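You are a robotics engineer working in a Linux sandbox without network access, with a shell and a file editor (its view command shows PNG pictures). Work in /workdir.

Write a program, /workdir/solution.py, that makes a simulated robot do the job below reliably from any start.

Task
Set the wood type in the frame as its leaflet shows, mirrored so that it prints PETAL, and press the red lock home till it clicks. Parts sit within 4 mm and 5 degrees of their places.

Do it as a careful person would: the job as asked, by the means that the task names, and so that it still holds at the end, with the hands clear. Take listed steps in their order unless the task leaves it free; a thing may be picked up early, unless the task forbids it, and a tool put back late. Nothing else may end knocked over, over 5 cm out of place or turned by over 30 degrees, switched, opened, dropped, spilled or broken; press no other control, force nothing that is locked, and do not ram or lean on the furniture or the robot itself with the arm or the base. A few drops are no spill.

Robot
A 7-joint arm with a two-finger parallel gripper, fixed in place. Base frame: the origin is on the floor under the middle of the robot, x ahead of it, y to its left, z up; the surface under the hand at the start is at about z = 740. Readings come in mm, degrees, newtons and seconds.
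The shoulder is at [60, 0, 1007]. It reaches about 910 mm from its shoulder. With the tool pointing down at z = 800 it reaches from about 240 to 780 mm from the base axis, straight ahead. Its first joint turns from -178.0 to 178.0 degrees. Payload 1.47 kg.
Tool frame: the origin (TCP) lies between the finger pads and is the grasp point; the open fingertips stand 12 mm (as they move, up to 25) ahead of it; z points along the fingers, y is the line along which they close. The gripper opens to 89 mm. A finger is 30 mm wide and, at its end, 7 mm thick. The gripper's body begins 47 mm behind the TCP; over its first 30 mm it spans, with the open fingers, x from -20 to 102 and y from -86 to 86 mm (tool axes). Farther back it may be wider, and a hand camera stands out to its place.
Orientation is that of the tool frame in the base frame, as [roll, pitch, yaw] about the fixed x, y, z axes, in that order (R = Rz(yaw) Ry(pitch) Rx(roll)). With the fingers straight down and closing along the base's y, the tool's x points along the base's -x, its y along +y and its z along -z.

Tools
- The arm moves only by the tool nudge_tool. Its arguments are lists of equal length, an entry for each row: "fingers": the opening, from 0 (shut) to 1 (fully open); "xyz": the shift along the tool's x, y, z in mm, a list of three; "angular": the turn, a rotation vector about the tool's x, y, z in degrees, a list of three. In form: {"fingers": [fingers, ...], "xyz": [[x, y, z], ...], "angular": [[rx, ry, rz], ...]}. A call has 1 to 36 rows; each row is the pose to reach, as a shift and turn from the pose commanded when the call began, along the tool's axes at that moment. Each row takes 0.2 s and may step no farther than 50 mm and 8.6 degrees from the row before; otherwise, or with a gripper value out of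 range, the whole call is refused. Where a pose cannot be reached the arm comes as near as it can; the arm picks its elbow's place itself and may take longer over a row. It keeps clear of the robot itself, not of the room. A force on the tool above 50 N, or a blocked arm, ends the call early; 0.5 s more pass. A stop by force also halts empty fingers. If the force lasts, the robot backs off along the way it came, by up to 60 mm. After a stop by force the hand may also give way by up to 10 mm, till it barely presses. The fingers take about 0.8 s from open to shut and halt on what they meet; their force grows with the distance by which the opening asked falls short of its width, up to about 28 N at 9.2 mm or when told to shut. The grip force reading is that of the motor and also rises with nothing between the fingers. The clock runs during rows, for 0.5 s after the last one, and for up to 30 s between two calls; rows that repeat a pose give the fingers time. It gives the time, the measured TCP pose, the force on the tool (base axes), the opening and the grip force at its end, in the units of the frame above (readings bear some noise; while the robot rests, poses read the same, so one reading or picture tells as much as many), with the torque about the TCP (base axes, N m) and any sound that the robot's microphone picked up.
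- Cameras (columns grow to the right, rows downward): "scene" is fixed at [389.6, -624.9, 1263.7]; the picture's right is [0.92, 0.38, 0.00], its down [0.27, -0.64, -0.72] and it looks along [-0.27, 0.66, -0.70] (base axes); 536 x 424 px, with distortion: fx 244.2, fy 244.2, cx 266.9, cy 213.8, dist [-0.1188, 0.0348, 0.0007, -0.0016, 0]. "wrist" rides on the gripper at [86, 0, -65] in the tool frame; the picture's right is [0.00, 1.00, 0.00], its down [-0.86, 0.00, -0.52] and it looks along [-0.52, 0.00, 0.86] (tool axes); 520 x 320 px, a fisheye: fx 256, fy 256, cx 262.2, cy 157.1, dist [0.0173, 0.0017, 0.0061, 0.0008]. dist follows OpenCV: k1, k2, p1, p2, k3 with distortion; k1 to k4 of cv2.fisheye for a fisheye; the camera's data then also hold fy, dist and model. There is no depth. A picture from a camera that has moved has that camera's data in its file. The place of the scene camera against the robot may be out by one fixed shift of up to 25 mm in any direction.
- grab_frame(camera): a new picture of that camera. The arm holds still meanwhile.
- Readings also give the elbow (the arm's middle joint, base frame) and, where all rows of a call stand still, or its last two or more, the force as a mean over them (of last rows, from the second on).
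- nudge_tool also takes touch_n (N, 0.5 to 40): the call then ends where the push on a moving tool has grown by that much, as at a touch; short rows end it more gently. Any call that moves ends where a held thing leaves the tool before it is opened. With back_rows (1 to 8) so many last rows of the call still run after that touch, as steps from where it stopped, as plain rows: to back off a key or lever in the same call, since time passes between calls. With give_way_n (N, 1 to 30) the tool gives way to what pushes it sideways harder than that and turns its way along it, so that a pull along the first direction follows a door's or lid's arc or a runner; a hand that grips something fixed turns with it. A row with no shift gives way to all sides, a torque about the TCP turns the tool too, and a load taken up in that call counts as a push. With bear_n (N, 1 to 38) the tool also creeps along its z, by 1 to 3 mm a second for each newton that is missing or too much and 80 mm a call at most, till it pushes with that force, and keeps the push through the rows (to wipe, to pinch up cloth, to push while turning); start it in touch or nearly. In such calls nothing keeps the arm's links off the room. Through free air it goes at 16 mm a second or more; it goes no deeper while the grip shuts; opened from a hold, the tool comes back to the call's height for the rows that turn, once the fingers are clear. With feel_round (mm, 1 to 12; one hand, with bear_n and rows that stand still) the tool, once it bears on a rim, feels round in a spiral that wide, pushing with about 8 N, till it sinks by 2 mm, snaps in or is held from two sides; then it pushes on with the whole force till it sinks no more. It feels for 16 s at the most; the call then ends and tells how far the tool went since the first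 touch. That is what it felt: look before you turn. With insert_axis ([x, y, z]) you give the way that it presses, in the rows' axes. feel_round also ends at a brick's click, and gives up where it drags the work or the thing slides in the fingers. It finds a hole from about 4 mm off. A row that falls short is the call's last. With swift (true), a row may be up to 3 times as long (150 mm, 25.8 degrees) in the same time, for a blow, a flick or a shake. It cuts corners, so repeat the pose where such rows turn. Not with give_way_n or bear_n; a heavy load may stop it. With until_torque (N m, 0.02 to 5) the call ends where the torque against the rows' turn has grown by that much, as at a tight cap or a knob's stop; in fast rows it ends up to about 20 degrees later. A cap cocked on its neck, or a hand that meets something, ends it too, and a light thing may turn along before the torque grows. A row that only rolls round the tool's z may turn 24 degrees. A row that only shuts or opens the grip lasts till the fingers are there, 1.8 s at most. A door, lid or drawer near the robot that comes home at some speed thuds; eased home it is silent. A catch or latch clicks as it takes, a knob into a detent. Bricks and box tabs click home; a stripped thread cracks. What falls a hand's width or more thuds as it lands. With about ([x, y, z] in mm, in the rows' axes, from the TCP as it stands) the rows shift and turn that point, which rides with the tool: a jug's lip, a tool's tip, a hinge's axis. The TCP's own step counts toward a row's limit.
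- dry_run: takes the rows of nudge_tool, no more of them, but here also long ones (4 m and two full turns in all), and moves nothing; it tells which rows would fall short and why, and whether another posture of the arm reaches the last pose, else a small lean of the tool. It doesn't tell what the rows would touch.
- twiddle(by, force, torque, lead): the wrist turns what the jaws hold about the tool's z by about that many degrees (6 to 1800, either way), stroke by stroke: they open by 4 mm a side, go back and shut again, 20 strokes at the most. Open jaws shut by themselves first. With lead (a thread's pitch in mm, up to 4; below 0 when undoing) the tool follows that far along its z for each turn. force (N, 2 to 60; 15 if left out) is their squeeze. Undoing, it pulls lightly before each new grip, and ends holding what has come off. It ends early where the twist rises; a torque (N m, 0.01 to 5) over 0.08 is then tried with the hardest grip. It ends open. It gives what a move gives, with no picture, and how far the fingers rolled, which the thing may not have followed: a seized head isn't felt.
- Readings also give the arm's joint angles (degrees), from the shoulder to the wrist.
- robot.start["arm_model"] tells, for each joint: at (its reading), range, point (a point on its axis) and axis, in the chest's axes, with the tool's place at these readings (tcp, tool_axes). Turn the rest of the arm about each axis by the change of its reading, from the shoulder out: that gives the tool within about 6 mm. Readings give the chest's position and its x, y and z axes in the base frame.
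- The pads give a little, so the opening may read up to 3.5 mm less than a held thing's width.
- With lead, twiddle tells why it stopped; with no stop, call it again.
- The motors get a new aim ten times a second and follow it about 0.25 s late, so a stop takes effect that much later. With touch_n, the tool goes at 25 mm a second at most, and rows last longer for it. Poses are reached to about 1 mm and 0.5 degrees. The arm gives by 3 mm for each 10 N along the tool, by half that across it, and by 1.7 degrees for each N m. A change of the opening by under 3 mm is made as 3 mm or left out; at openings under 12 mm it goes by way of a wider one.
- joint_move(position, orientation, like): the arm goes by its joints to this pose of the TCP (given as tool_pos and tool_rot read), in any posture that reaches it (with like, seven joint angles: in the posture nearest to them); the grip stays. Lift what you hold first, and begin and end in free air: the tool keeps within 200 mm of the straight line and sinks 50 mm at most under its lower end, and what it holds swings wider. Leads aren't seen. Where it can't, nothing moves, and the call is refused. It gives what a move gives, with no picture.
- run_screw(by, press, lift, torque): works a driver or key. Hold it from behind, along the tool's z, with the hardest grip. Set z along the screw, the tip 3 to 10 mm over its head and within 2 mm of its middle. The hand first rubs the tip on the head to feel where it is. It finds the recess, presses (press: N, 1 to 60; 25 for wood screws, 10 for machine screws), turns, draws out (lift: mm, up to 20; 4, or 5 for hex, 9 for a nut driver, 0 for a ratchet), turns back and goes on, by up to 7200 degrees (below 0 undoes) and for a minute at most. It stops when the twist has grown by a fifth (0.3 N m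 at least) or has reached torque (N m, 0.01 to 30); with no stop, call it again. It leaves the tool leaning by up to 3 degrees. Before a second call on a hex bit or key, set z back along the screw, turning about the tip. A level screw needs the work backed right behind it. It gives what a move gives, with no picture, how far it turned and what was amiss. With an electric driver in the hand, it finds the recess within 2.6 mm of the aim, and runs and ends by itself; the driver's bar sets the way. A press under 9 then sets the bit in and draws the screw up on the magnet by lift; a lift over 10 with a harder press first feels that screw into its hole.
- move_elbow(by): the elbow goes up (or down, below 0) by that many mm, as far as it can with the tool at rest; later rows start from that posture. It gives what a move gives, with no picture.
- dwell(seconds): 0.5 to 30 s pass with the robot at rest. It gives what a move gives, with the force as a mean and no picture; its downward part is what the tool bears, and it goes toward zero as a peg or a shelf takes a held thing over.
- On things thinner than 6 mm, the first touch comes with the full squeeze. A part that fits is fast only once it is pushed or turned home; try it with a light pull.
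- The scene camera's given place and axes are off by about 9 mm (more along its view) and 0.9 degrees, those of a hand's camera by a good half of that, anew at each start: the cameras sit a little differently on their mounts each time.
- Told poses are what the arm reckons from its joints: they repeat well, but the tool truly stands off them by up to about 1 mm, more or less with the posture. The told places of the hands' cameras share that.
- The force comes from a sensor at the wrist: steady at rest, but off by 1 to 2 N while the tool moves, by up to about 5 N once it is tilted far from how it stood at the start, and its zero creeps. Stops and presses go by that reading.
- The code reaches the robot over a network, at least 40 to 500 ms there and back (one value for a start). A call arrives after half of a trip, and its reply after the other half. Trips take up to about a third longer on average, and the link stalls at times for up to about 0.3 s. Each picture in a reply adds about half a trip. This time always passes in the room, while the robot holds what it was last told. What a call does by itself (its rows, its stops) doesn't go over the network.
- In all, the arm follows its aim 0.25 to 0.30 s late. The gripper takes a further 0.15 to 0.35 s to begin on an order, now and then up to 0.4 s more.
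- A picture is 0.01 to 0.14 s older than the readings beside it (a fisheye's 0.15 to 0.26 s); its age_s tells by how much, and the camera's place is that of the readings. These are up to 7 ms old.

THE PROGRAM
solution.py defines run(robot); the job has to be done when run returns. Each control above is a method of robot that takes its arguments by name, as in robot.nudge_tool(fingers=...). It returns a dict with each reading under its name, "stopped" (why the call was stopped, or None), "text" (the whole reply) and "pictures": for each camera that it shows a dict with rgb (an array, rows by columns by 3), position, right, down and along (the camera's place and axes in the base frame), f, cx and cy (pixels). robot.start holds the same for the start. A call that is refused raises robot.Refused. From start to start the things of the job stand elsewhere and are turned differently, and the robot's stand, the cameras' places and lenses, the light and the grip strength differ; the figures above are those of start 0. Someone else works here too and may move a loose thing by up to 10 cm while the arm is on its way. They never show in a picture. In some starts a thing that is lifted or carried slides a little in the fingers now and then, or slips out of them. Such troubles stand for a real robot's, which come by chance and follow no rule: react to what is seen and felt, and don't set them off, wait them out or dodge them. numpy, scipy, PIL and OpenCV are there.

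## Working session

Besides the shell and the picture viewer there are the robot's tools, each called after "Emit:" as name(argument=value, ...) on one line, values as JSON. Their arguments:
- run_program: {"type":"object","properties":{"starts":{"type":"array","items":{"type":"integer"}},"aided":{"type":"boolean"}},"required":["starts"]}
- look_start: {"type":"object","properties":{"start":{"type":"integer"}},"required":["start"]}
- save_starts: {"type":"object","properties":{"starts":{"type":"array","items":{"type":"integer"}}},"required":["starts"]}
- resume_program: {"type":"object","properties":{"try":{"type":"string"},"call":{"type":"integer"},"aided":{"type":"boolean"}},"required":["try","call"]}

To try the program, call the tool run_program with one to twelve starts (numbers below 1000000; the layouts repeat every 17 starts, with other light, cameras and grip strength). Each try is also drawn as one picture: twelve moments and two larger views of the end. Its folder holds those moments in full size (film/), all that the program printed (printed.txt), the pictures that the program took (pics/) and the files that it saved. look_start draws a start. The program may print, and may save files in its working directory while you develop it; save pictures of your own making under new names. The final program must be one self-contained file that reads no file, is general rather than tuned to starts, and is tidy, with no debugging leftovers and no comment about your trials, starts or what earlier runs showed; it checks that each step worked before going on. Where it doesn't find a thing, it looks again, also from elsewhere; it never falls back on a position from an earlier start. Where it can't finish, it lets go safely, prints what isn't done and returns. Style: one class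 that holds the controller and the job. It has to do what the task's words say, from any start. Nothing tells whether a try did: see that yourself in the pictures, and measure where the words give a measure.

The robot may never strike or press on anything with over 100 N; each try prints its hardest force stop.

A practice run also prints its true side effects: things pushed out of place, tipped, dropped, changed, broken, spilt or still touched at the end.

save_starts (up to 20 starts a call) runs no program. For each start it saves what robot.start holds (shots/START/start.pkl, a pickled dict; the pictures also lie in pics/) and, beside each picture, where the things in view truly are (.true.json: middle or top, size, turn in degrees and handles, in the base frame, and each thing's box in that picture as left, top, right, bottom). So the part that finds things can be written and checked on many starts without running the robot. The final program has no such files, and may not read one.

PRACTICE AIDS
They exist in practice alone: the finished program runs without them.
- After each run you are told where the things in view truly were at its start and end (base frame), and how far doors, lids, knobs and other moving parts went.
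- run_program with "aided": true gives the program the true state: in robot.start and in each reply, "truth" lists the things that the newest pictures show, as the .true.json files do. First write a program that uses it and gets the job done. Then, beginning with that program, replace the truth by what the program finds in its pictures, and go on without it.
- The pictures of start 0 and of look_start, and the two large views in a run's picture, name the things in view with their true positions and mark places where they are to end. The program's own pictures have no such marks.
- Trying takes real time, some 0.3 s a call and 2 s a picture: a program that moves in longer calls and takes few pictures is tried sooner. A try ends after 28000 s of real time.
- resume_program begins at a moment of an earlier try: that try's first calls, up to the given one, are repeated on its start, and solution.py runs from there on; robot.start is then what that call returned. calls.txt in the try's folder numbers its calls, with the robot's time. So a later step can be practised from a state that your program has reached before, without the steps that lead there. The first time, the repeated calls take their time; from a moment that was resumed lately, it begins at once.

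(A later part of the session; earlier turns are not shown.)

View /workdir/pics/m_scene0.png

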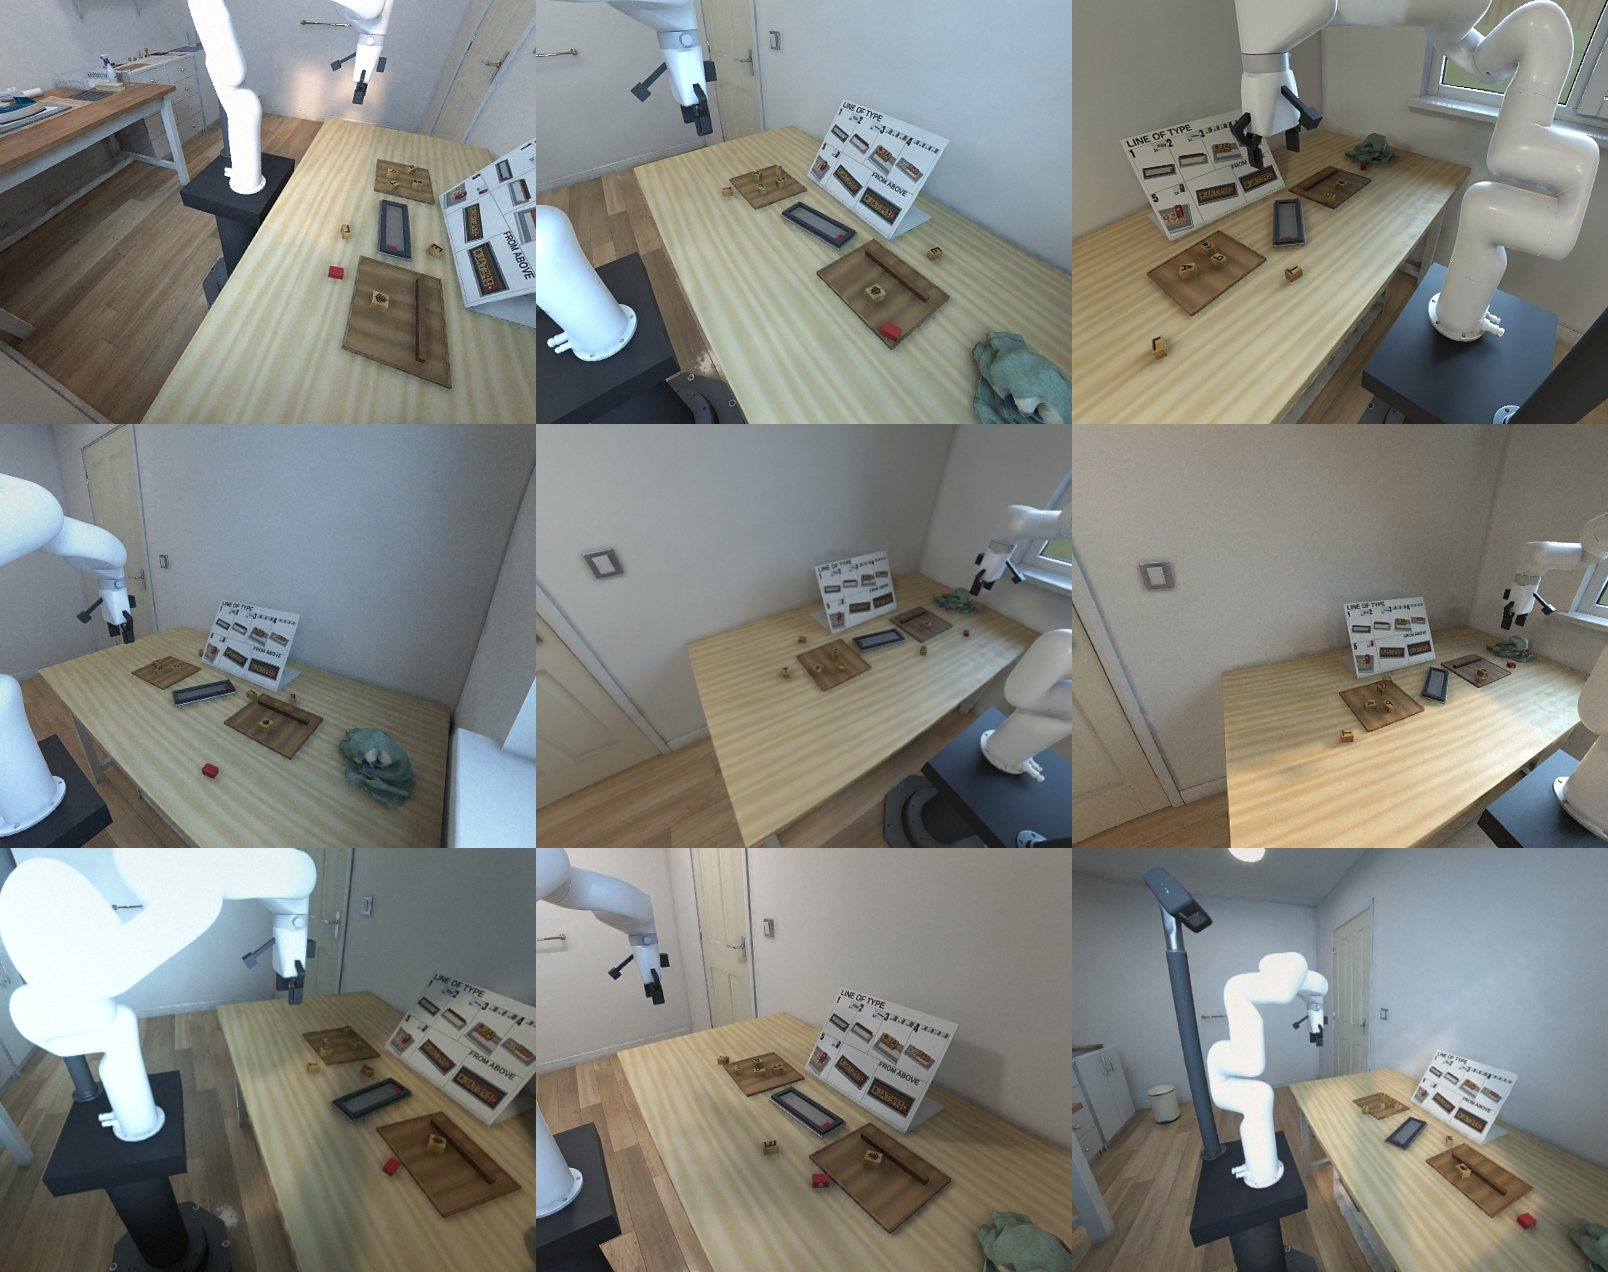

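View /workdir/pics/m_scene1.png

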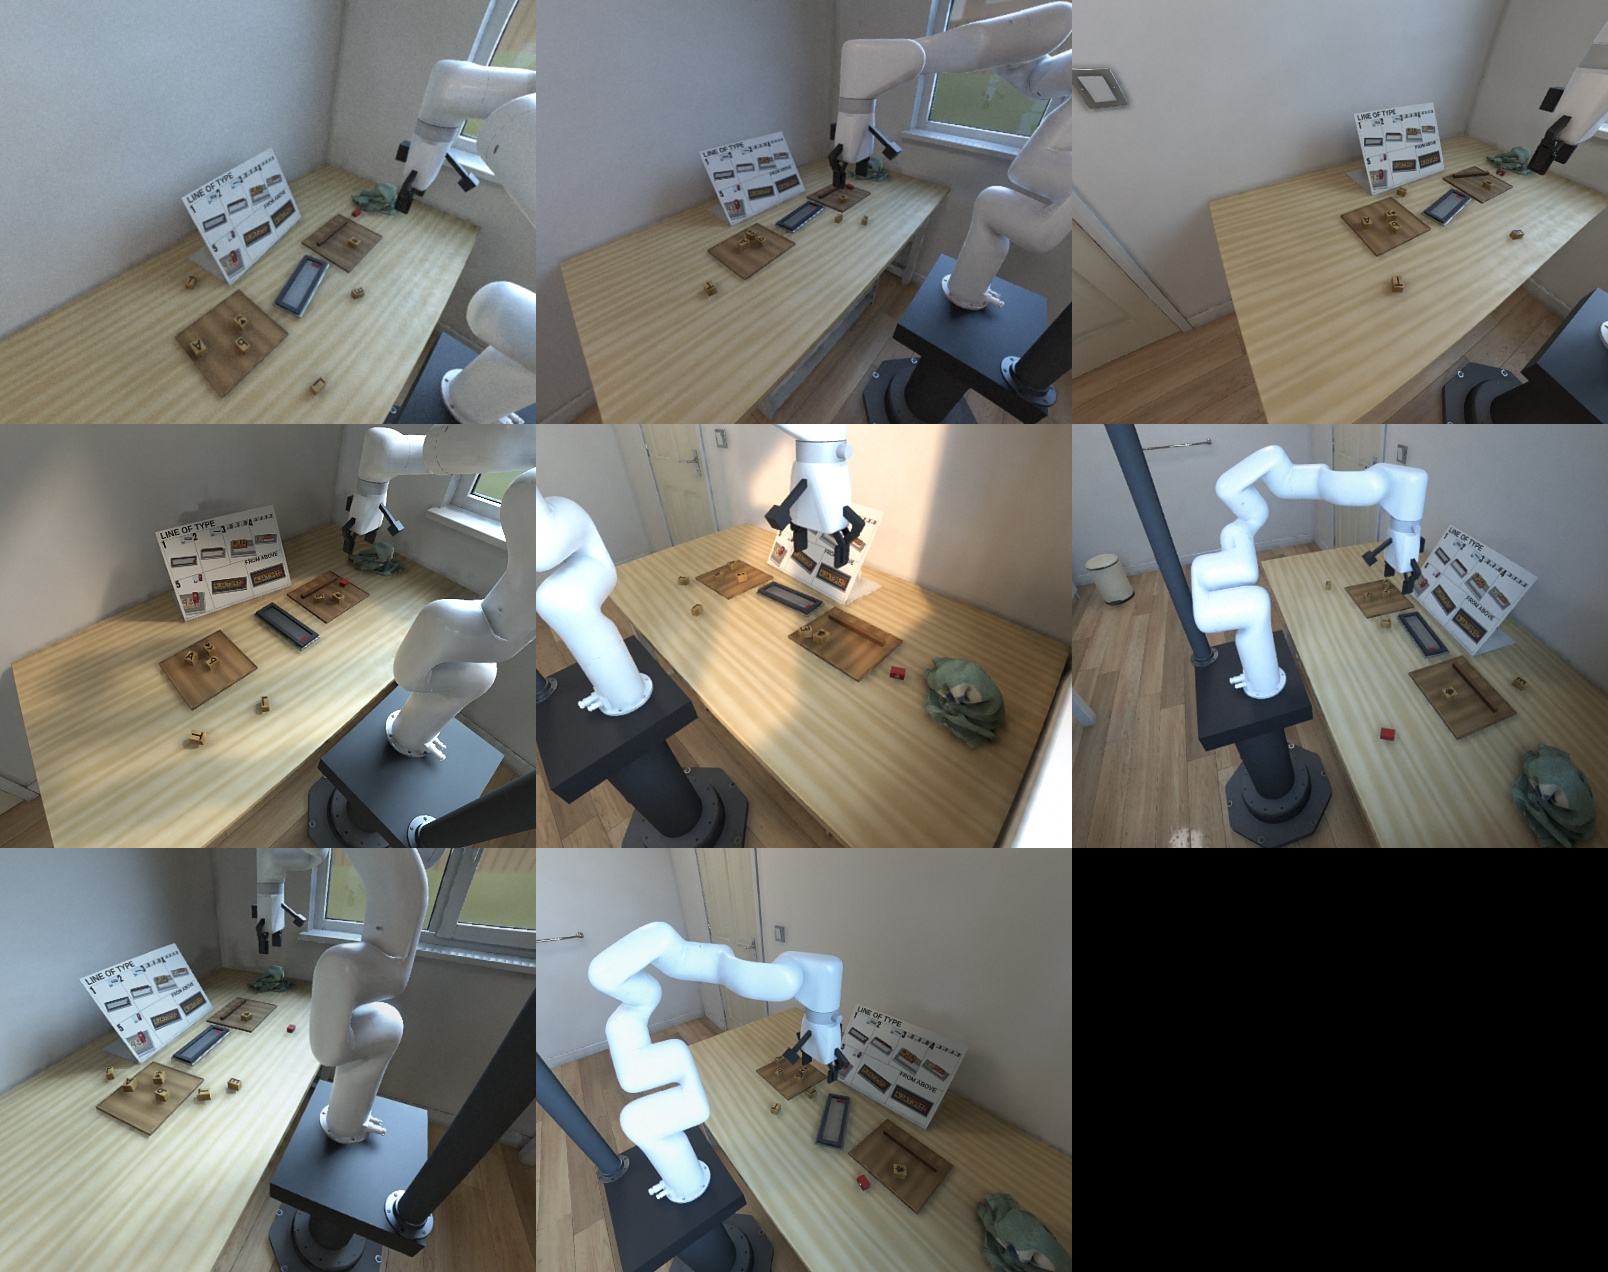

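```bash
cd /workdir; grep -o '{"name": "type set[^}]*}' shots/14/pics/*.true.json shots/16/pics/*true.json; grep -o '{"name": "type loc[^}]*}' shots/14/pics/*.true.json
cat > base.py <<'E'
import numpy as np, cv2, pickle
from scipy.spatial.transform import Rotation as Rot
def down(yaw, tilt=0):
    # yaw: direction the camera looks along; tilt>0: fingers lean forward (away from camera)
    return (Rot.from_euler('z',yaw,degrees=True)*Rot.from_euler('y',-tilt,degrees=True)*Rot.from_matrix(np.diag([-1.,1,-1])))
class B:
    def __init__(s,robot):
        s.r=robot; s.last=robot.start; s.p=np.array(s.last['tool_pos'],float); s.R=Rot.from_euler('xyz',s.last['tool_rot'],degrees=True); s.g=1.0; s.n=0
    def sync(s):
        s.p=np.array(s.last['tool_pos'],float); s.R=Rot.from_euler('xyz',s.last['tool_rot'],degrees=True)
    def go(s,p,R=None,g=None,step=40,astep=8,**kw):
        p=np.array(p,float); R=R or s.R; g=s.g if g is None else g
        d=s.R.inv().apply(p-s.p); w=(s.R.inv()*R).as_rotvec(degrees=True)
        n=int(max(1,np.ceil(np.linalg.norm(d)/step),np.ceil(np.linalg.norm(w)/astep)))
        s.last=s.r.nudge_tool(fingers=[g]*n,xyz=[list(d*(i+1)/n) for i in range(n)],angular=[list(w*(i+1)/n) for i in range(n)],**kw)
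        s.p=p;s.R=R;s.g=g
        err=np.array(s.last['tool_pos'])-p
        print('go',np.round(p,1),'err',np.round(err,1),'F',s.last['contact_force'],'w',s.last['gripper_width'],s.last['stopped'],'t',s.last['time_s'])
        if s.last['stopped']: s.sync()
        return s.last
    def snap(s,name,cam='wrist'):
        r=s.r.grab_frame(camera=cam); pickle.dump(r,open(name+'.pkl','wb')); return r
E
cat base.py > solution.py; cat >> solution.py <<'E'
def run(robot):
    b=B(robot)
    r=b.go([560,70,1060],down(0,45))
    print(r['text']); print(r.keys(), r['pictures'].keys())
    b.snap('a0')
    for i,(y,z) in enumerate([(170,1040),(70,1040),(-30,1040),(170,940),(70,940),(-30,940)]):
        b.go([700+(z-1040)*0.35,y,z],down(0,25))
        r=b.snap('l%d'%i)
    print(r['text'])
    b.go([560,17,1000],down(0,0))
    b.go([570,17,850],down(0,0)); b.snap('f0')
    b.go([570,17,850],down(0,-25)); b.snap('f1')
E
```

```text
shots/14/pics/000_scene.true.json:{"name": "type setting leaflet", "centre": [794.0, 69.0, 873.0], "size": [420.0, 193.0, 265.0], "yaw": -91.0, "tilt": 0, "foot_top_z": [740.0, 1005.0], "box": [338, 99, 467, 234]}
shots/14/pics/000_wrist.true.json:{"name": "type setting leaflet", "centre": [794.0, 69.0, 873.0], "size": [420.0, 193.0, 265.0], "yaw": -91.0, "tilt": 0, "foot_top_z": [740.0, 1005.0], "box": [161, 213, 424, 335]}
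shots/16/pics/000_scene.true.json:{"name": "type setting leaflet", "centre": [799.0, -120.0, 873.0], "size": [420.0, 193.0, 265.0], "yaw": -84.0, "tilt": 0, "foot_top_z": [740.0, 1005.0], "box": [296, 155, 432, 284]}
shots/16/pics/000_wrist.true.json:{"name": "type setting leaflet", "centre": [799.0, -120.0, 873.0], "size": [420.0, 193.0, 265.0], "yaw": -84.0, "tilt": 0, "foot_top_z": [740.0, 1005.0], "box": [114, 214, 405, 368]}
shots/14/pics/000_scene.true.json:{"name": "type lock board", "centre": [565.0, -245.0, 744.0], "size": [240.0, 200.0, 9.0], "yaw": -90.0, "tilt": 0, "foot_top_z": [740.0, 749.0], "box": [335, 230, 446, 317]}
shots/14/pics/000_wrist.true.json:{"name": "type lock board", "centre": [565.0, -245.0, 744.0], "size": [240.0, 200.0, 9.0], "yaw": -90.0, "tilt": 0, "foot_top_z": [740.0, 749.0], "box": [40, 89, 190, 210]}
```

```bash
cd /workdir; cat base.py > solution.py; cat >> solution.py <<'E'
def run(robot):
    b=B(robot)
    r=b.go([640,70,1010],down(0,25))
    print(r['text']); print(r.keys(), r['pictures'].keys())
    b.snap('a0')
    for i,(x,y,z) in enumerate([(780,190,990),(780,70,990),(780,-50,990),(710,-50,870),(710,70,870),(710,190,870)]):
        b.go([x,y,z],down(0,25))
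        r=b.snap('l%d'%i)
    print(r['text'])
    b.go([600,17,1000],down(0,0))
    b.go([600,17,850],down(0,0)); b.snap('f0')
    b.go([570,17,820],down(0,-25)); b.snap('f1')
E
```

```text
(no output)
```

Emit:
run_program(starts=[14])

```text
start 14: the program ran to its end; ended at 15 s after 19 calls; force stops 0; side effects: none; picture: runs/003_start14/film.png
truly, at the start (base frame, mm): type frame middle [600.0, 17.0, 749.0], turned -95.0 degrees; fern ornament block middle [520.0, -245.0, 758.0], turned -90.0 degrees; letter l block middle [405.0, 417.0, 752.0], turned 153.0 degrees; letter a block middle [631.0, 334.0, 758.0], turned -40.0 degrees; letter t block middle [508.0, 104.0, 752.0], turned -110.0 degrees; letter e block middle [746.0, -290.0, 752.0], turned 18.0 degrees; letter p block middle [520.0, 275.0, 758.0], turned -90.0 degrees; tulip ornament block middle [599.0, 270.0, 758.0], turned 134.0 degrees; spacing bar middle [610.0, -245.0, 754.0], turned -90.0 degrees; red spring lock middle [309.0, -287.0, 749.0], turned -122.0 degrees; type lock board middle [565.0, -245.0, 744.0], turned -90.0 degrees; type setting leaflet middle [794.0, 69.0, 873.0], turned -91.0 degrees; type block board middle [565.0, 275.0, 744.0], turned -90.0 degrees
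truly, at the end (base frame, mm): type frame middle [600.0, 17.0, 749.0], turned -95.0 degrees; fern ornament block middle [520.0, -245.0, 758.0], turned -90.0 degrees; letter l block middle [405.0, 417.0, 752.0], turned 153.0 degrees; letter a block middle [631.0, 334.0, 758.0], turned -40.0 degrees; letter t block middle [508.0, 104.0, 752.0], turned -110.0 degrees; letter e block middle [746.0, -290.0, 752.0], turned 18.0 degrees; letter p block middle [520.0, 275.0, 758.0], turned -90.0 degrees; tulip ornament block middle [599.0, 270.0, 758.0], turned 134.0 degrees; spacing bar middle [610.0, -245.0, 754.0], turned -90.0 degrees; red spring lock middle [309.0, -287.0, 749.0], turned -122.0 degrees; type setting leaflet middle [794.0, 69.0, 873.0], turned -91.0 degrees; type block board middle [565.0, 275.0, 744.0], turned -90.0 degrees; type lock board middle [565.0, -245.0, 744.0], turned -90.0 degrees
go [ 640.   70. 1010.] err [ 0.1 -0.3  0.1] F [0.0, -0.3, 0.0] w 88.8 None t 1.6
time_s: 1.6
tool_pos: [640.1, 69.7, 1010.1]
tool_rot: [179.9, 24.7, 180.0]
contact_force: [0.0, -0.3, 0.0]
ft_torque: [0.04, 0.0, 0.02]
gripper_width: 88.8
grip_force: 0.0
joint angles: [78.0, 66.5, -105.3, 107.8, 77.1, 75.9, 144.6]
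elbow: [164.1, 247.2, 1136.9]
joints allow a turn about the tool's z of: [30.0, -360.0]
chest position: [-0.0, -0.0, 1007.0]
chest axes: [[1.0, 0.0, 0.0], [0.0, 1.0, 0.0], [0.0, 0.0, 1.0]]
dict_keys(['stopped', 'text', 'time_s', 'tool_pos', 'tool_rot', 'contact_force', 'ft_torque', 'gripper_width', 'grip_force', 'joint angles', 'elbow', "joints allow a turn about the tool's z of", 'chest position', 'chest axes', 'pictures']) dict_keys([])
go [780. 190. 990.] err [ 0.4 -1.1 -0.3] F [0.0, -0.5, 0.5] w 88.8 None t 3.2
go [780.  70. 990.] err [-0.2  0.3  0.1] F [0.1, 0.0, 0.7] w 88.8 None t 4.5
go [780. -50. 990.] err [-0.2  1.4 -0.7] F [0.2, 0.3, 0.4] w 88.8 None t 5.8
go [710. -50. 870.] err [-0.2 -1.1 -0.4] F [-0.1, -0.2, 0.2] w 88.8 None t 7.5
go [710.  70. 870.] err [-0.2 -0.5  0.6] F [-0.3, -0.4, 0.1] w 88.8 None t 8.7
go [710. 190. 870.] err [-0.2 -0.2  0.4] F [-0.1, -0.3, 0.5] w 88.8 None t 10.0
taken
go [ 600.   17. 1000.] err [0.2 0.1 0.6] F [0.3, 0.4, 0.2] w 88.8 None t 12.1
go [600.  17. 850.] err [-0.3 -0.5  0.2] F [0.0, 0.1, 0.0] w 88.8 None t 13.5
go [570.  17. 820.] err [-0.3 -0.3  0.7] F [-0.3, -0.2, 0.0] w 88.8 None t 15.0
```

```bash
cd /workdir; ls runs/003_start14 runs/003_start14/pics; cat runs/003_start14/calls.txt | head -5; cd runs/003_start14; python3 - <<'E'
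import pickle,cv2,numpy as np,glob
f=lambda n: pickle.load(open(glob.glob('**/'+n+'.pkl',recursive=True)[0],'rb'))['pictures']['wrist']['rgb'][:,:,::-1]
im=np.vstack([np.hstack([f('l0'),f('l1'),f('l2')]),np.hstack([f('l5'),f('l4'),f('l3')]),np.hstack([f('a0'),f('f0'),f('f1')])])
cv2.imwrite('/workdir/pics/v.png',im)
print(pickle.load(open(glob.glob('**/f0.pkl',recursive=True)[0],'rb')).keys())
E
```

```text
runs/003_start14:
a0.pkl
calls.txt
f0.pkl
f1.pkl
film
film.png
l0.pkl
l1.pkl
l2.pkl
l3.pkl
l4.pkl
l5.pkl
pics
printed.txt
solution.py

runs/003_start14/pics:
000_scene.json
000_scene.png
000_wrist.json
000_wrist.png
002_wrist.json
002_wrist.png
004_wrist.json
004_wrist.png
006_wrist.json
006_wrist.png
009_wrist.json
009_wrist.png
011_wrist.json
011_wrist.png
013_wrist.json
013_wrist.png
015_wrist.json
015_wrist.png
019_wrist.json
019_wrist.png
021_wrist.json
021_wrist.png
1 1.6 s nudge_tool
2 1.6 s grab_frame
3 3.2 s nudge_tool
4 3.3 s grab_frame
5 4.5 s nudge_tool
dict_keys(['stopped', 'text', 'taken', 'pictures'])
```

View /workdir/pics/v.png

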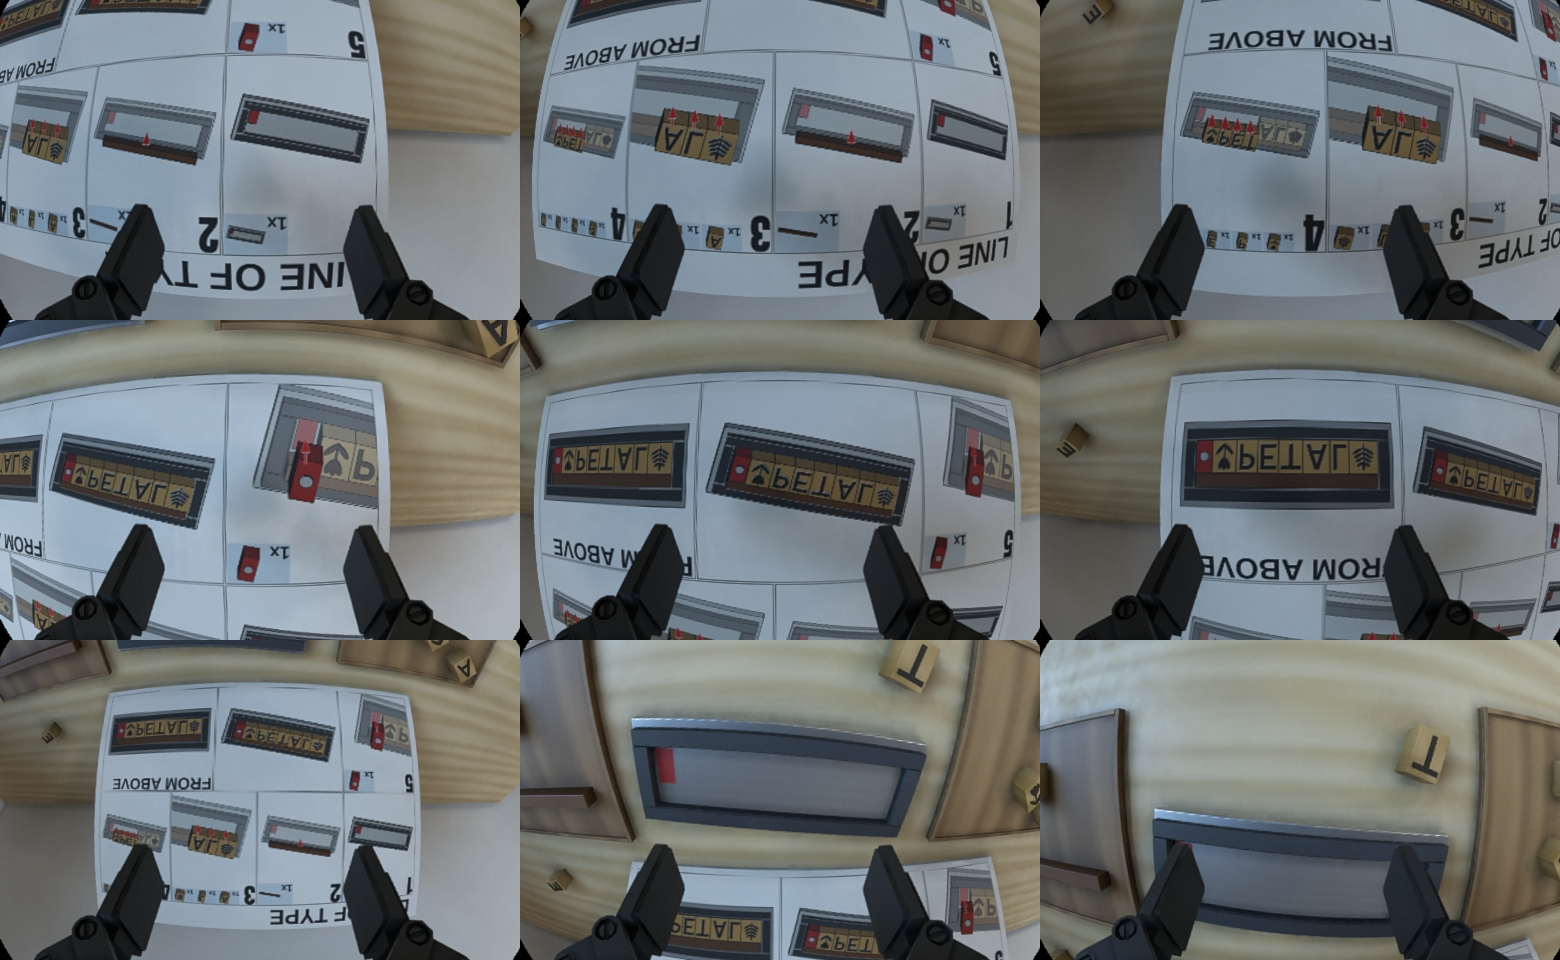

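```bash
cd /workdir/runs/003_start14; python3 - <<'E'
import pickle,cv2,numpy as np,glob
f=lambda n: pickle.load(open(n+'.pkl','rb'))['pictures']['wrist']['rgb'][:,:,::-1]
def c(n,x0,y0,w,h,k): 
    a=cv2.resize(f(n)[y0:y0+h,x0:x0+w],None,fx=k,fy=k,interpolation=cv2.INTER_CUBIC)[::-1,::-1]
    return np.clip(a*1.5,0,255).astype(np.uint8)
im=np.vstack([np.hstack([c('l1',100,50,310,130,3),c('l2',130,50,190,130,3)]),np.hstack([c('l5',235,55,160,150,3),c('l3',120,70,340,150,3)]),np.hstack([c('l2',140,200,280,60,3),c('l1',110,200,220,60,3)])])
cv2.imwrite('/workdir/pics/v.png',im)
E
```

```text
(no output)
```

View /workdir/pics/v.png

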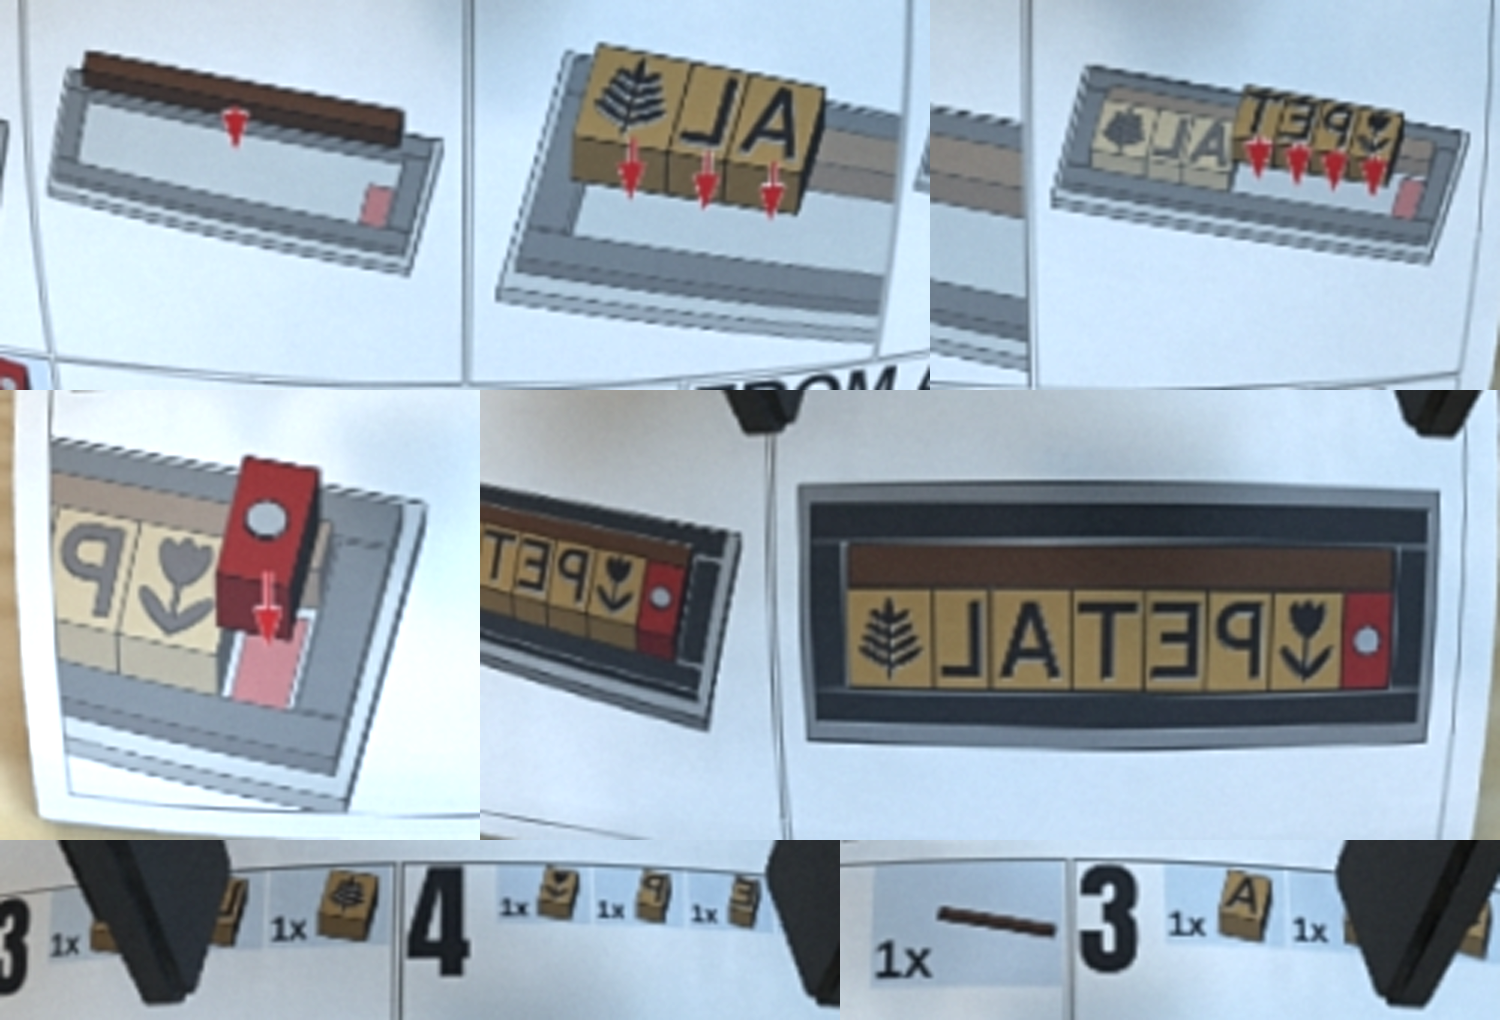

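```bash
cd /workdir; cat base.py > solution.py; cat >> solution.py <<'E'
def run(robot):
    b=B(robot)
    print(robot.start['truth'])
    def touch(p,R,g,z1):
        b.go(p,R,g); b.go(p,R,g)
        z0=b.last['tool_pos'][2]
        r=b.go([p[0],p[1],z1],R,g,step=2,touch_n=3)
        print('TOUCH',g,r['tool_pos'],r['contact_force'],r['gripper_width'])
        r=robot.dwell(seconds=0.5); b.last=r
        print('  after',r['tool_pos'],r['contact_force'],r['gripper_width'])
        b.go(p,R,g)
    b.go([430,-20,850],down(0))
    for g in (1,0.8,0.6,0.5,0.38,0.25,0.15,0):
        touch([430,-20,780],down(0),g,745)
        if g in (1,0.5,0): b.snap('g%d'%(g*100))
    b.go([430,-20,830],down(0))
    b.go([600,17,830],down(85))
    touch([600,17,795],down(85),0,750)
    b.go([600,17,830],down(85),1)
    k=0
    for yaw,tilt,p in [(85,0,[600,17,810]),(85,-30,[600,-70,790]),(85,-30,[600,60,790]),(45,-15,[590,0,830]),(-5,-30,[560,17,830]),(-5,-30,[540,-60,790]),(-5,0,[590,-60,790]),(-5,0,[600,100,790]),(-5,-30,[550,100,790]),(-50,-15,[590,30,830]),(-95,0,[600,0,810]),(-95,-30,[590,-30,790])]:
        b.go(p,down(yaw,tilt)); b.snap('c%d'%k); k+=1
    b.go([500,-100,900],down(-60))
    for yaw in (-120,-75,-30,15,60):
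        b.go([309,-287,790],down(yaw,0)); b.snap('k%d'%k); k+=1
    for p in ([520,-245],[610,-245],[520,275],[599,270],[631,334],[405,417]):
        b.go([p[0]-30,p[1],800],down(0,-20)); b.snap('b%d'%k); k+=1
E
```

```text
(no output)
```

Emit:
run_program(starts=[14], aided=true)

```text
start 14: the program ran to its end; ended at 111 s after 99 calls; force stops 0; side effects: none; picture: runs/004_start14/film.png
truly, at the start (base frame, mm): type frame middle [600.0, 17.0, 749.0], turned -95.0 degrees; fern ornament block middle [520.0, -245.0, 758.0], turned -90.0 degrees; letter l block middle [405.0, 417.0, 752.0], turned 153.0 degrees; letter a block middle [631.0, 334.0, 758.0], turned -40.0 degrees; letter t block middle [508.0, 104.0, 752.0], turned -110.0 degrees; letter e block middle [746.0, -290.0, 752.0], turned 18.0 degrees; letter p block middle [520.0, 275.0, 758.0], turned -90.0 degrees; tulip ornament block middle [599.0, 270.0, 758.0], turned 134.0 degrees; spacing bar middle [610.0, -245.0, 754.0], turned -90.0 degrees; red spring lock middle [309.0, -287.0, 749.0], turned -122.0 degrees; type lock board middle [565.0, -245.0, 744.0], turned -90.0 degrees; type setting leaflet middle [794.0, 69.0, 873.0], turned -91.0 degrees; type block board middle [565.0, 275.0, 744.0], turned -90.0 degrees
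truly, at the end (base frame, mm): type frame middle [600.0, 17.0, 749.0], turned -95.0 degrees; fern ornament block middle [520.0, -245.0, 758.0], turned -90.0 degrees; letter l block middle [405.0, 417.0, 752.0], turned 153.0 degrees; letter a block middle [631.0, 334.0, 758.0], turned -40.0 degrees; letter t block middle [508.0, 104.0, 752.0], turned -110.0 degrees; letter e block middle [746.0, -290.0, 752.0], turned 18.0 degrees; letter p block middle [520.0, 275.0, 758.0], turned -90.0 degrees; tulip ornament block middle [599.0, 270.0, 758.0], turned 134.0 degrees; spacing bar middle [610.0, -245.0, 754.0], turned -90.0 degrees; red spring lock middle [309.0, -287.0, 749.0], turned -122.0 degrees; type block board middle [565.0, 275.0, 744.0], turned -90.0 degrees
[-0.2, 0.1, 0.5] w 0.0 None t 60.6
go [600.  17. 750.] err [-0.6  1.  24.4] F [-0.3, -0.2, 0.3] w 0.0 stopped in row 13: the force on the tool changed by as much as was asked; the commanded pose now lies on the row's line, as far along as the tool got t 63.9
TOUCH 0 [599.4, 18.0, 774.4] [-0.3, -0.2, 0.3] 0.0
  after [599.4, 18.1, 774.4] [0.1, 0.0, 0.5] 0.0
go [600.  17. 795.] err [-0.8  0.  -0.3] F [-0.3, 0.0, -0.4] w 0.0 None t 65.7
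go [600.  17. 830.] err [ 0.  -0.5 -0.4] F [0.1, 0.2, -0.1] w 88.8 None t 67.0
go [600.  17. 810.] err [-0.5 -0.3  0.1] F [0.0, 0.1, 0.2] w 88.8 None t 67.9
go [600. -70. 790.] err [-0.2  0.1 -0.1] F [-0.5, 0.0, -0.1] w 88.8 None t 69.6
go [600.  60. 790.] err [-0.3 -1.  -0.1] F [0.2, -0.4, 0.0] w 88.8 None t 71.0
go [590.   0. 830.] err [-0.8 -0.2 -0.1] F [-0.6, 0.1, -0.3] w 88.8 None t 73.0
go [560.  17. 830.] err [-0.3 -0.3 -0.4] F [-0.2, -0.5, 0.3] w 88.8 None t 75.1
go [540. -60. 790.] err [-0.2 -0.3 -0.5] F [-0.1, 0.0, -0.1] w 88.8 None t 76.6
go [590. -60. 790.] err [0.6 0.  0.5] F [0.3, -0.5, 0.3] w 88.8 None t 78.1
go [600. 100. 790.] err [-0.3  0.6 -0.1] F [-0.5, 0.3, 0.0] w 88.8 None t 79.8
go [550. 100. 790.] err [-0.3  0.  -0.3] F [0.0, 0.1, -0.5] w 88.8 None t 81.3
go [590.  30. 830.] err [-14.3  24.1 -14.3] F [-0.1, 0.3, -0.2] w 88.8 None t 83.0
go [600.   0. 810.] err [-24.7  54.4   5.6] F [0.0, 0.0, 0.0] w 88.8 None t 83.9
go [590. -30. 790.] err [-14.9  83.6  24.5] F [-0.2, -0.3, 0.1] w 88.8 None t 84.8
go [ 500. -100.  900.] err [80.8 52.3 36.3] F [-0.1, 0.6, 0.1] w 88.8 None t 86.8
go [ 309. -287.  790.] err [349.3  -7.8  76.5] F [-0.3, -0.3, 0.6] w 88.8 None t 89.0
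go [ 309. -287.  790.] err [349.1  -7.3  76.7] F [-0.2, 0.3, 0.0] w 88.8 None t 90.9
go [ 309. -287.  790.] err [348.8  -8.1  76.4] F [-0.2, 0.1, 0.6] w 88.8 None t 92.8
go [ 309. -287.  790.] err [349.7  -7.2  76.6] F [0.5, 0.3, 0.0] w 88.8 None t 94.7
go [ 309. -287.  790.] err [349.2  -7.6  76.5] F [-0.1, 0.1, 0.1] w 88.8 None t 96.5
go [ 490. -245.  800.] err [204.  132.6  62.3] F [-0.7, 0.2, -0.2] w 88.8 None t 99.6
go [ 580. -245.  800.] err [150.5 215.5  59. ] F [-1.7, 0.6, 1.4] w 88.8 None t 100.9
go [490. 275. 800.] err [-266.7 -178.1  -11.8] F [0.0, 0.2, -0.4] w 88.8 None t 106.2
go [569. 270. 800.] err [-308.1 -103.1  -15. ] F [-0.4, 0.0, -0.2] w 88.8 None t 107.5
go [601. 334. 800.] err [-384.6 -112.4  -25.5] F [-0.5, 0.3, 0.3] w 88.8 None t 108.8
go [375. 417. 800.] err [-233.2 -269.5  -25.8] F [-0.5, 0.5, -0.1] w 88.8 None t 111.1
```

```bash
cd /workdir; head -c 700 runs/004_start14/printed.txt; echo; grep -A1 TOUCH runs/004_start14/printed.txt | grep -v '^--'; cd runs/004_start14; python3 - <<'E'
import pickle,cv2,numpy as np,glob
f=lambda n: pickle.load(open(n+'.pkl','rb'))['pictures']['wrist']['rgb'][:,:,::-1]
im=np.vstack([np.hstack([f('g100'),f('g50'),f('g0')]),np.hstack([f('c0'),f('c1'),f('c2')]),np.hstack([f('c5'),f('c6'),f('c7')])])
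cv2.imwrite('/workdir/pics/v.png',im)
E
```

```text
[{'name': 'type frame', 'centre': [600.0, 17.0, 749.0], 'size': [223.0, 90.0, 18.0], 'yaw': -95.0, 'tilt': 0, 'foot_top_z': [740.0, 758.0]}, {'name': 'fern ornament block', 'centre': [520.0, -245.0, 758.0], 'size': [30.0, 34.0, 23.0], 'yaw': -90.0, 'tilt': 0, 'foot_top_z': [746.0, 769.0]}, {'name': 'letter l block', 'centre': [405.0, 417.0, 752.0], 'size': [19.0, 34.0, 23.0], 'yaw': 153.0, 'tilt': 0, 'foot_top_z': [740.0, 763.0]}, {'name': 'letter a block', 'centre': [631.0, 334.0, 758.0], 'size': [27.0, 34.0, 23.0], 'yaw': -40.0, 'tilt': 0, 'foot_top_z': [746.0, 769.0]}, {'name': 'letter t block', 'centre': [508.0, 104.0, 752.0], 'size': [24.0, 34.0, 23.0], 'yaw': -110.0, 'tilt': 0, 'foot_t
TOUCH 1 [430.0, -20.3, 752.4] [-0.1, -0.3, 0.2] 88.8
  after [430.0, -20.2, 752.4] [-0.3, -0.3, 0.3] 88.8
TOUCH 0.8 [430.4, -20.2, 758.3] [0.1, 0.4, 0.8] 70.8
  after [430.3, -20.3, 758.3] [0.2, 0.1, 0.3] 70.8
TOUCH 0.6 [430.1, -19.2, 762.3] [0.1, 0.3, 0.4] 52.8
  after [429.9, -19.4, 762.4] [-0.2, 0.3, 0.3] 52.8
TOUCH 0.5 [429.6, -20.0, 763.6] [-0.2, 0.2, 0.7] 44.0
  after [429.6, -19.9, 763.6] [0.1, 0.2, 0.7] 44.0
TOUCH 0.38 [429.9, -20.0, 764.7] [0.0, -0.1, 0.4] 34.0
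  after [429.7, -20.0, 764.7] [-0.3, -0.2, 0.1] 34.0
TOUCH 0.25 [430.5, -20.4, 765.2] [0.2, -0.1, -0.1] 22.0
  after [430.4, -20.4, 765.2] [-0.2, 0.1, 0.0] 22.0
TOUCH 0.15 [430.0, -19.8, 765.2] [0.1, -0.2, 0.4] 12.8
  after [429.8, -19.8, 765.2] [0.0, -0.4, 0.3] 12.8
TOUCH 0 [429.9, -20.4, 764.3] [-0.3, 0.2, 0.7] 0.0
  after [429.9, -20.3, 764.3] [-0.3, 0.1, 0.3] 0.0
TOUCH 0 [599.4, 18.0, 774.4] [-0.3, -0.2, 0.3] 0.0
  after [599.4, 18.1, 774.4] [0.1, 0.0, 0.5] 0.0
```

View /workdir/pics/v.png

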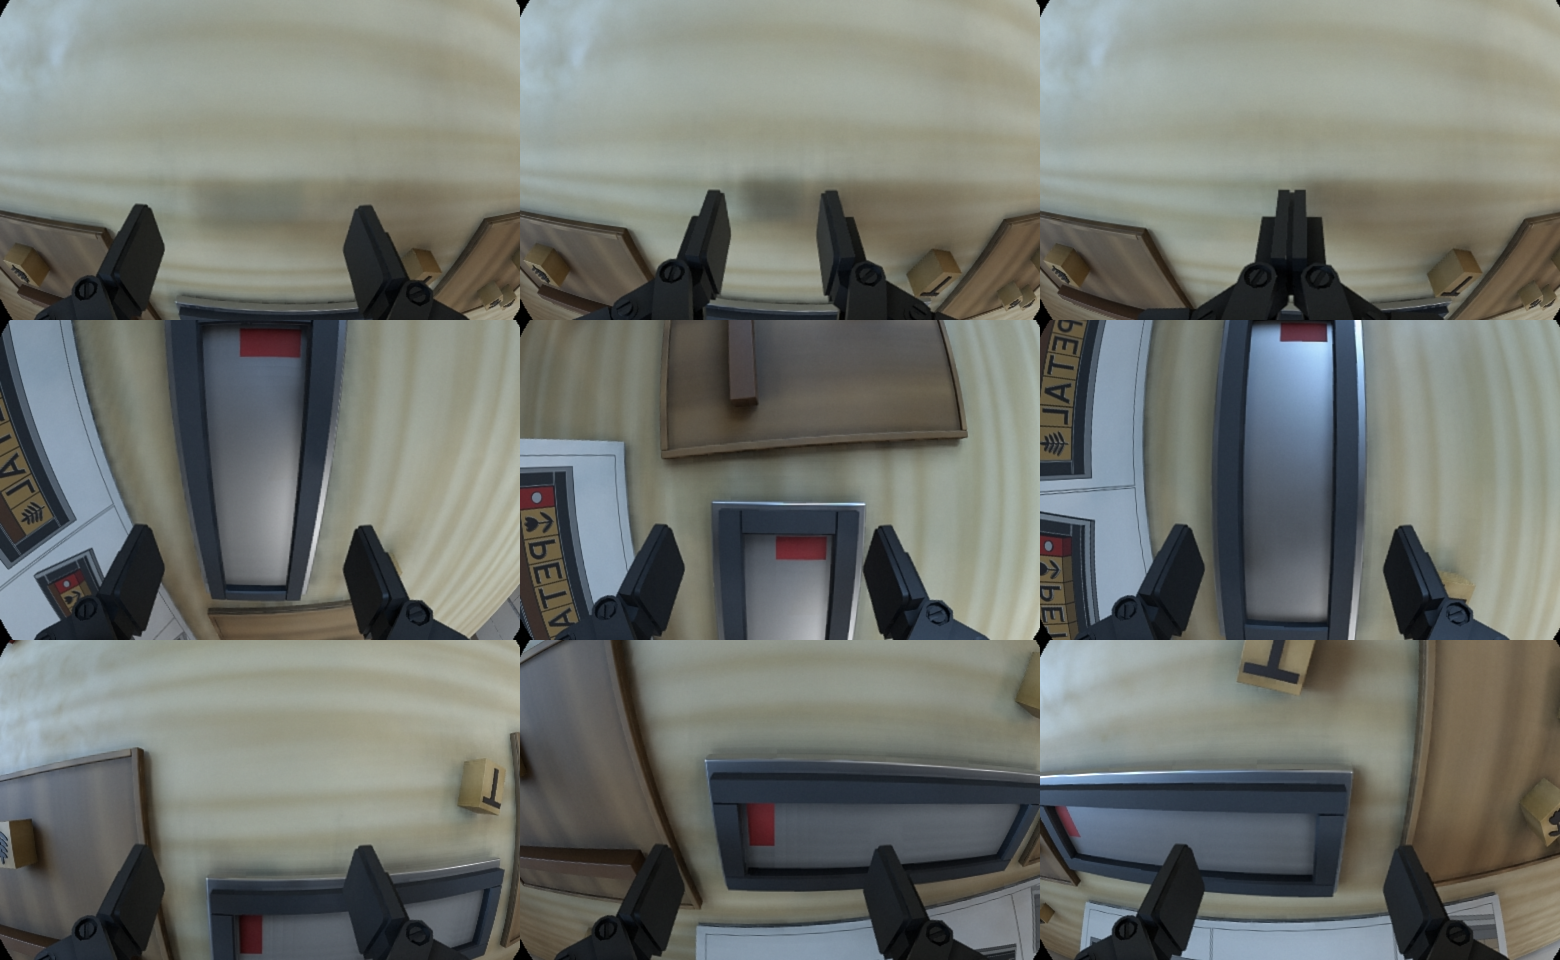

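```bash
cd /workdir; cat >> base.py <<'E'
def fk(M,q):
    R=np.eye(3);t=np.zeros(3);pts=[];axs=[]
    for a,p,d in zip(np.array(M['axis']),np.array(M['point']),np.radians(np.array(q)-M['at'])):
        pts.append(R@p+t);axs.append(R@a)
        Q=Rot.from_rotvec(a/np.linalg.norm(a)*d).as_matrix()
        t=t+R@(p-Q@p);R=R@Q
    return R@M['tcp']+t+[0,0,1007],R@np.array(M['tool_axes']).T,np.array(pts)+[0,0,1007],np.array(axs)
def ik(M,p,R):
    al=np.degrees(np.arctan2(p[1],p[0]-60)); Rm=R.as_matrix(); psi=np.degrees(np.arctan2(-Rm[0,1],Rm[1,1]))
    q=np.array([al,20,0,90,0,70,(al-psi)%360-180.]); q0=q.copy()
    for i in range(60):
        x,Q,pts,axs=fk(M,q)
        e=np.r_[p-x,200*Rot.from_matrix(Rm@Q.T).as_rotvec()]
        J=np.vstack([np.cross(axs,x-pts).T,200*axs.T]); J[:,2]=0
        q=q+np.clip(np.degrees(J.T@np.linalg.solve(J@J.T+100*np.eye(6),e)),-15,15)
    return q,np.linalg.norm(e)
def jm(s,p,R):
    q,e=ik(s.r.start['arm_model'],np.array(p,float),R)
    s.last=s.r.joint_move(position=[float(a) for a in p],orientation=[float(a) for a in R.as_euler('xyz',degrees=True)],like=[float(a) for a in np.clip(q,-174,174)])
    s.p=np.array(p,float);s.R=R
    print('jm',p,np.round(q),round(e,1),'got',s.last['joint angles'],np.round(s.last['tool_pos']-s.p,1),s.last['time_s'],s.last['stopped'])
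B.jm=jm
E
cat base.py > solution.py; cat >> solution.py <<'E'
def run(robot):
    b=B(robot)
    def snap(n):
        r=robot.dwell(seconds=0.5); q=b.snap(n); q.update({k:r[k] for k in('tool_pos','tool_rot','gripper_width')}); pickle.dump(q,open(n+'.pkl','wb'))
    b.jm([500,17,950],down(85)); print(b.last['text'])
    k=0
    for yaw,tilt,p in [(85,0,[600,17,810]),(85,-30,[600,-30,790]),(85,-30,[600,100,790]),(125,-15,[570,30,830]),(175,-30,[570,17,830]),(175,-30,[560,-50,800]),(175,-10,[570,-50,790]),(175,-10,[570,80,790]),(175,-30,[560,90,800]),(220,-15,[570,0,830]),(265,0,[600,0,810]),(265,-30,[600,-60,790]),(265,-30,[600,50,790])]:
        b.go(p,down(yaw,tilt)); snap('c%d'%k); k+=1; print(b.last['joint angles'])
    b.go([600,17,830],down(265),0)
    for d in ([0.3,0,0],[0.3,0,0],[0.3,0,0],[-0.3,0,0],[-0.3,0,0],[-0.3,0,0],[0,0.3,0],[0,0.3,0],[0,-0.3,0],[0,-0.3,0],[0,0,0],[0,0,-5],[0,0,-5],[0,0,-5]):
        r=b.go(b.p+d); print(r['tool_rot'],robot.dwell(seconds=1)['tool_pos'])
    b.go([600,17,777]);b.go([600,17,777])
    print('PUSH')
    for dx in np.arange(14,24,1.):
        b.go([600-dx*0.996,17+dx*0.087,777],step=2); print(robot.dwell(seconds=0.5)['contact_force'])
    b.go([600,17,777]); b.go([600,17,850],g=1)
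    b.jm([400,-200,900],down(200))
    k=0
    for yaw in (0,45,90,135,180,225):
        b.jm([309,-287,860],down(yaw,0)); b.go([309,-287,785]); snap('k%d'%k); k+=1; b.go([309,-287,860])
    k=0
    for p,a in (([520,-245],-90),([610,-245],-90),([520,275],-90),([599,270],134),([631,334],-40),([405,417],153),([508,104],-110),([746,-290],18)):
        for j,(yaw,tilt) in enumerate(((180,-35),(120,-25),(230,-25))):
            R=down(yaw,tilt)
            P=np.array([p[0],p[1],765])-R.apply(np.array([86,0,-65])+np.array([-.52,0,.86])*115)
            P[2]=max(P[2],800)
            if j==0: b.jm(P+[0,0,60],R)
            b.go(P,R); snap('b%d_%d'%(k,j))
        b.go(P+[0,0,60]); k+=1
E
```

```text
(no output)
```

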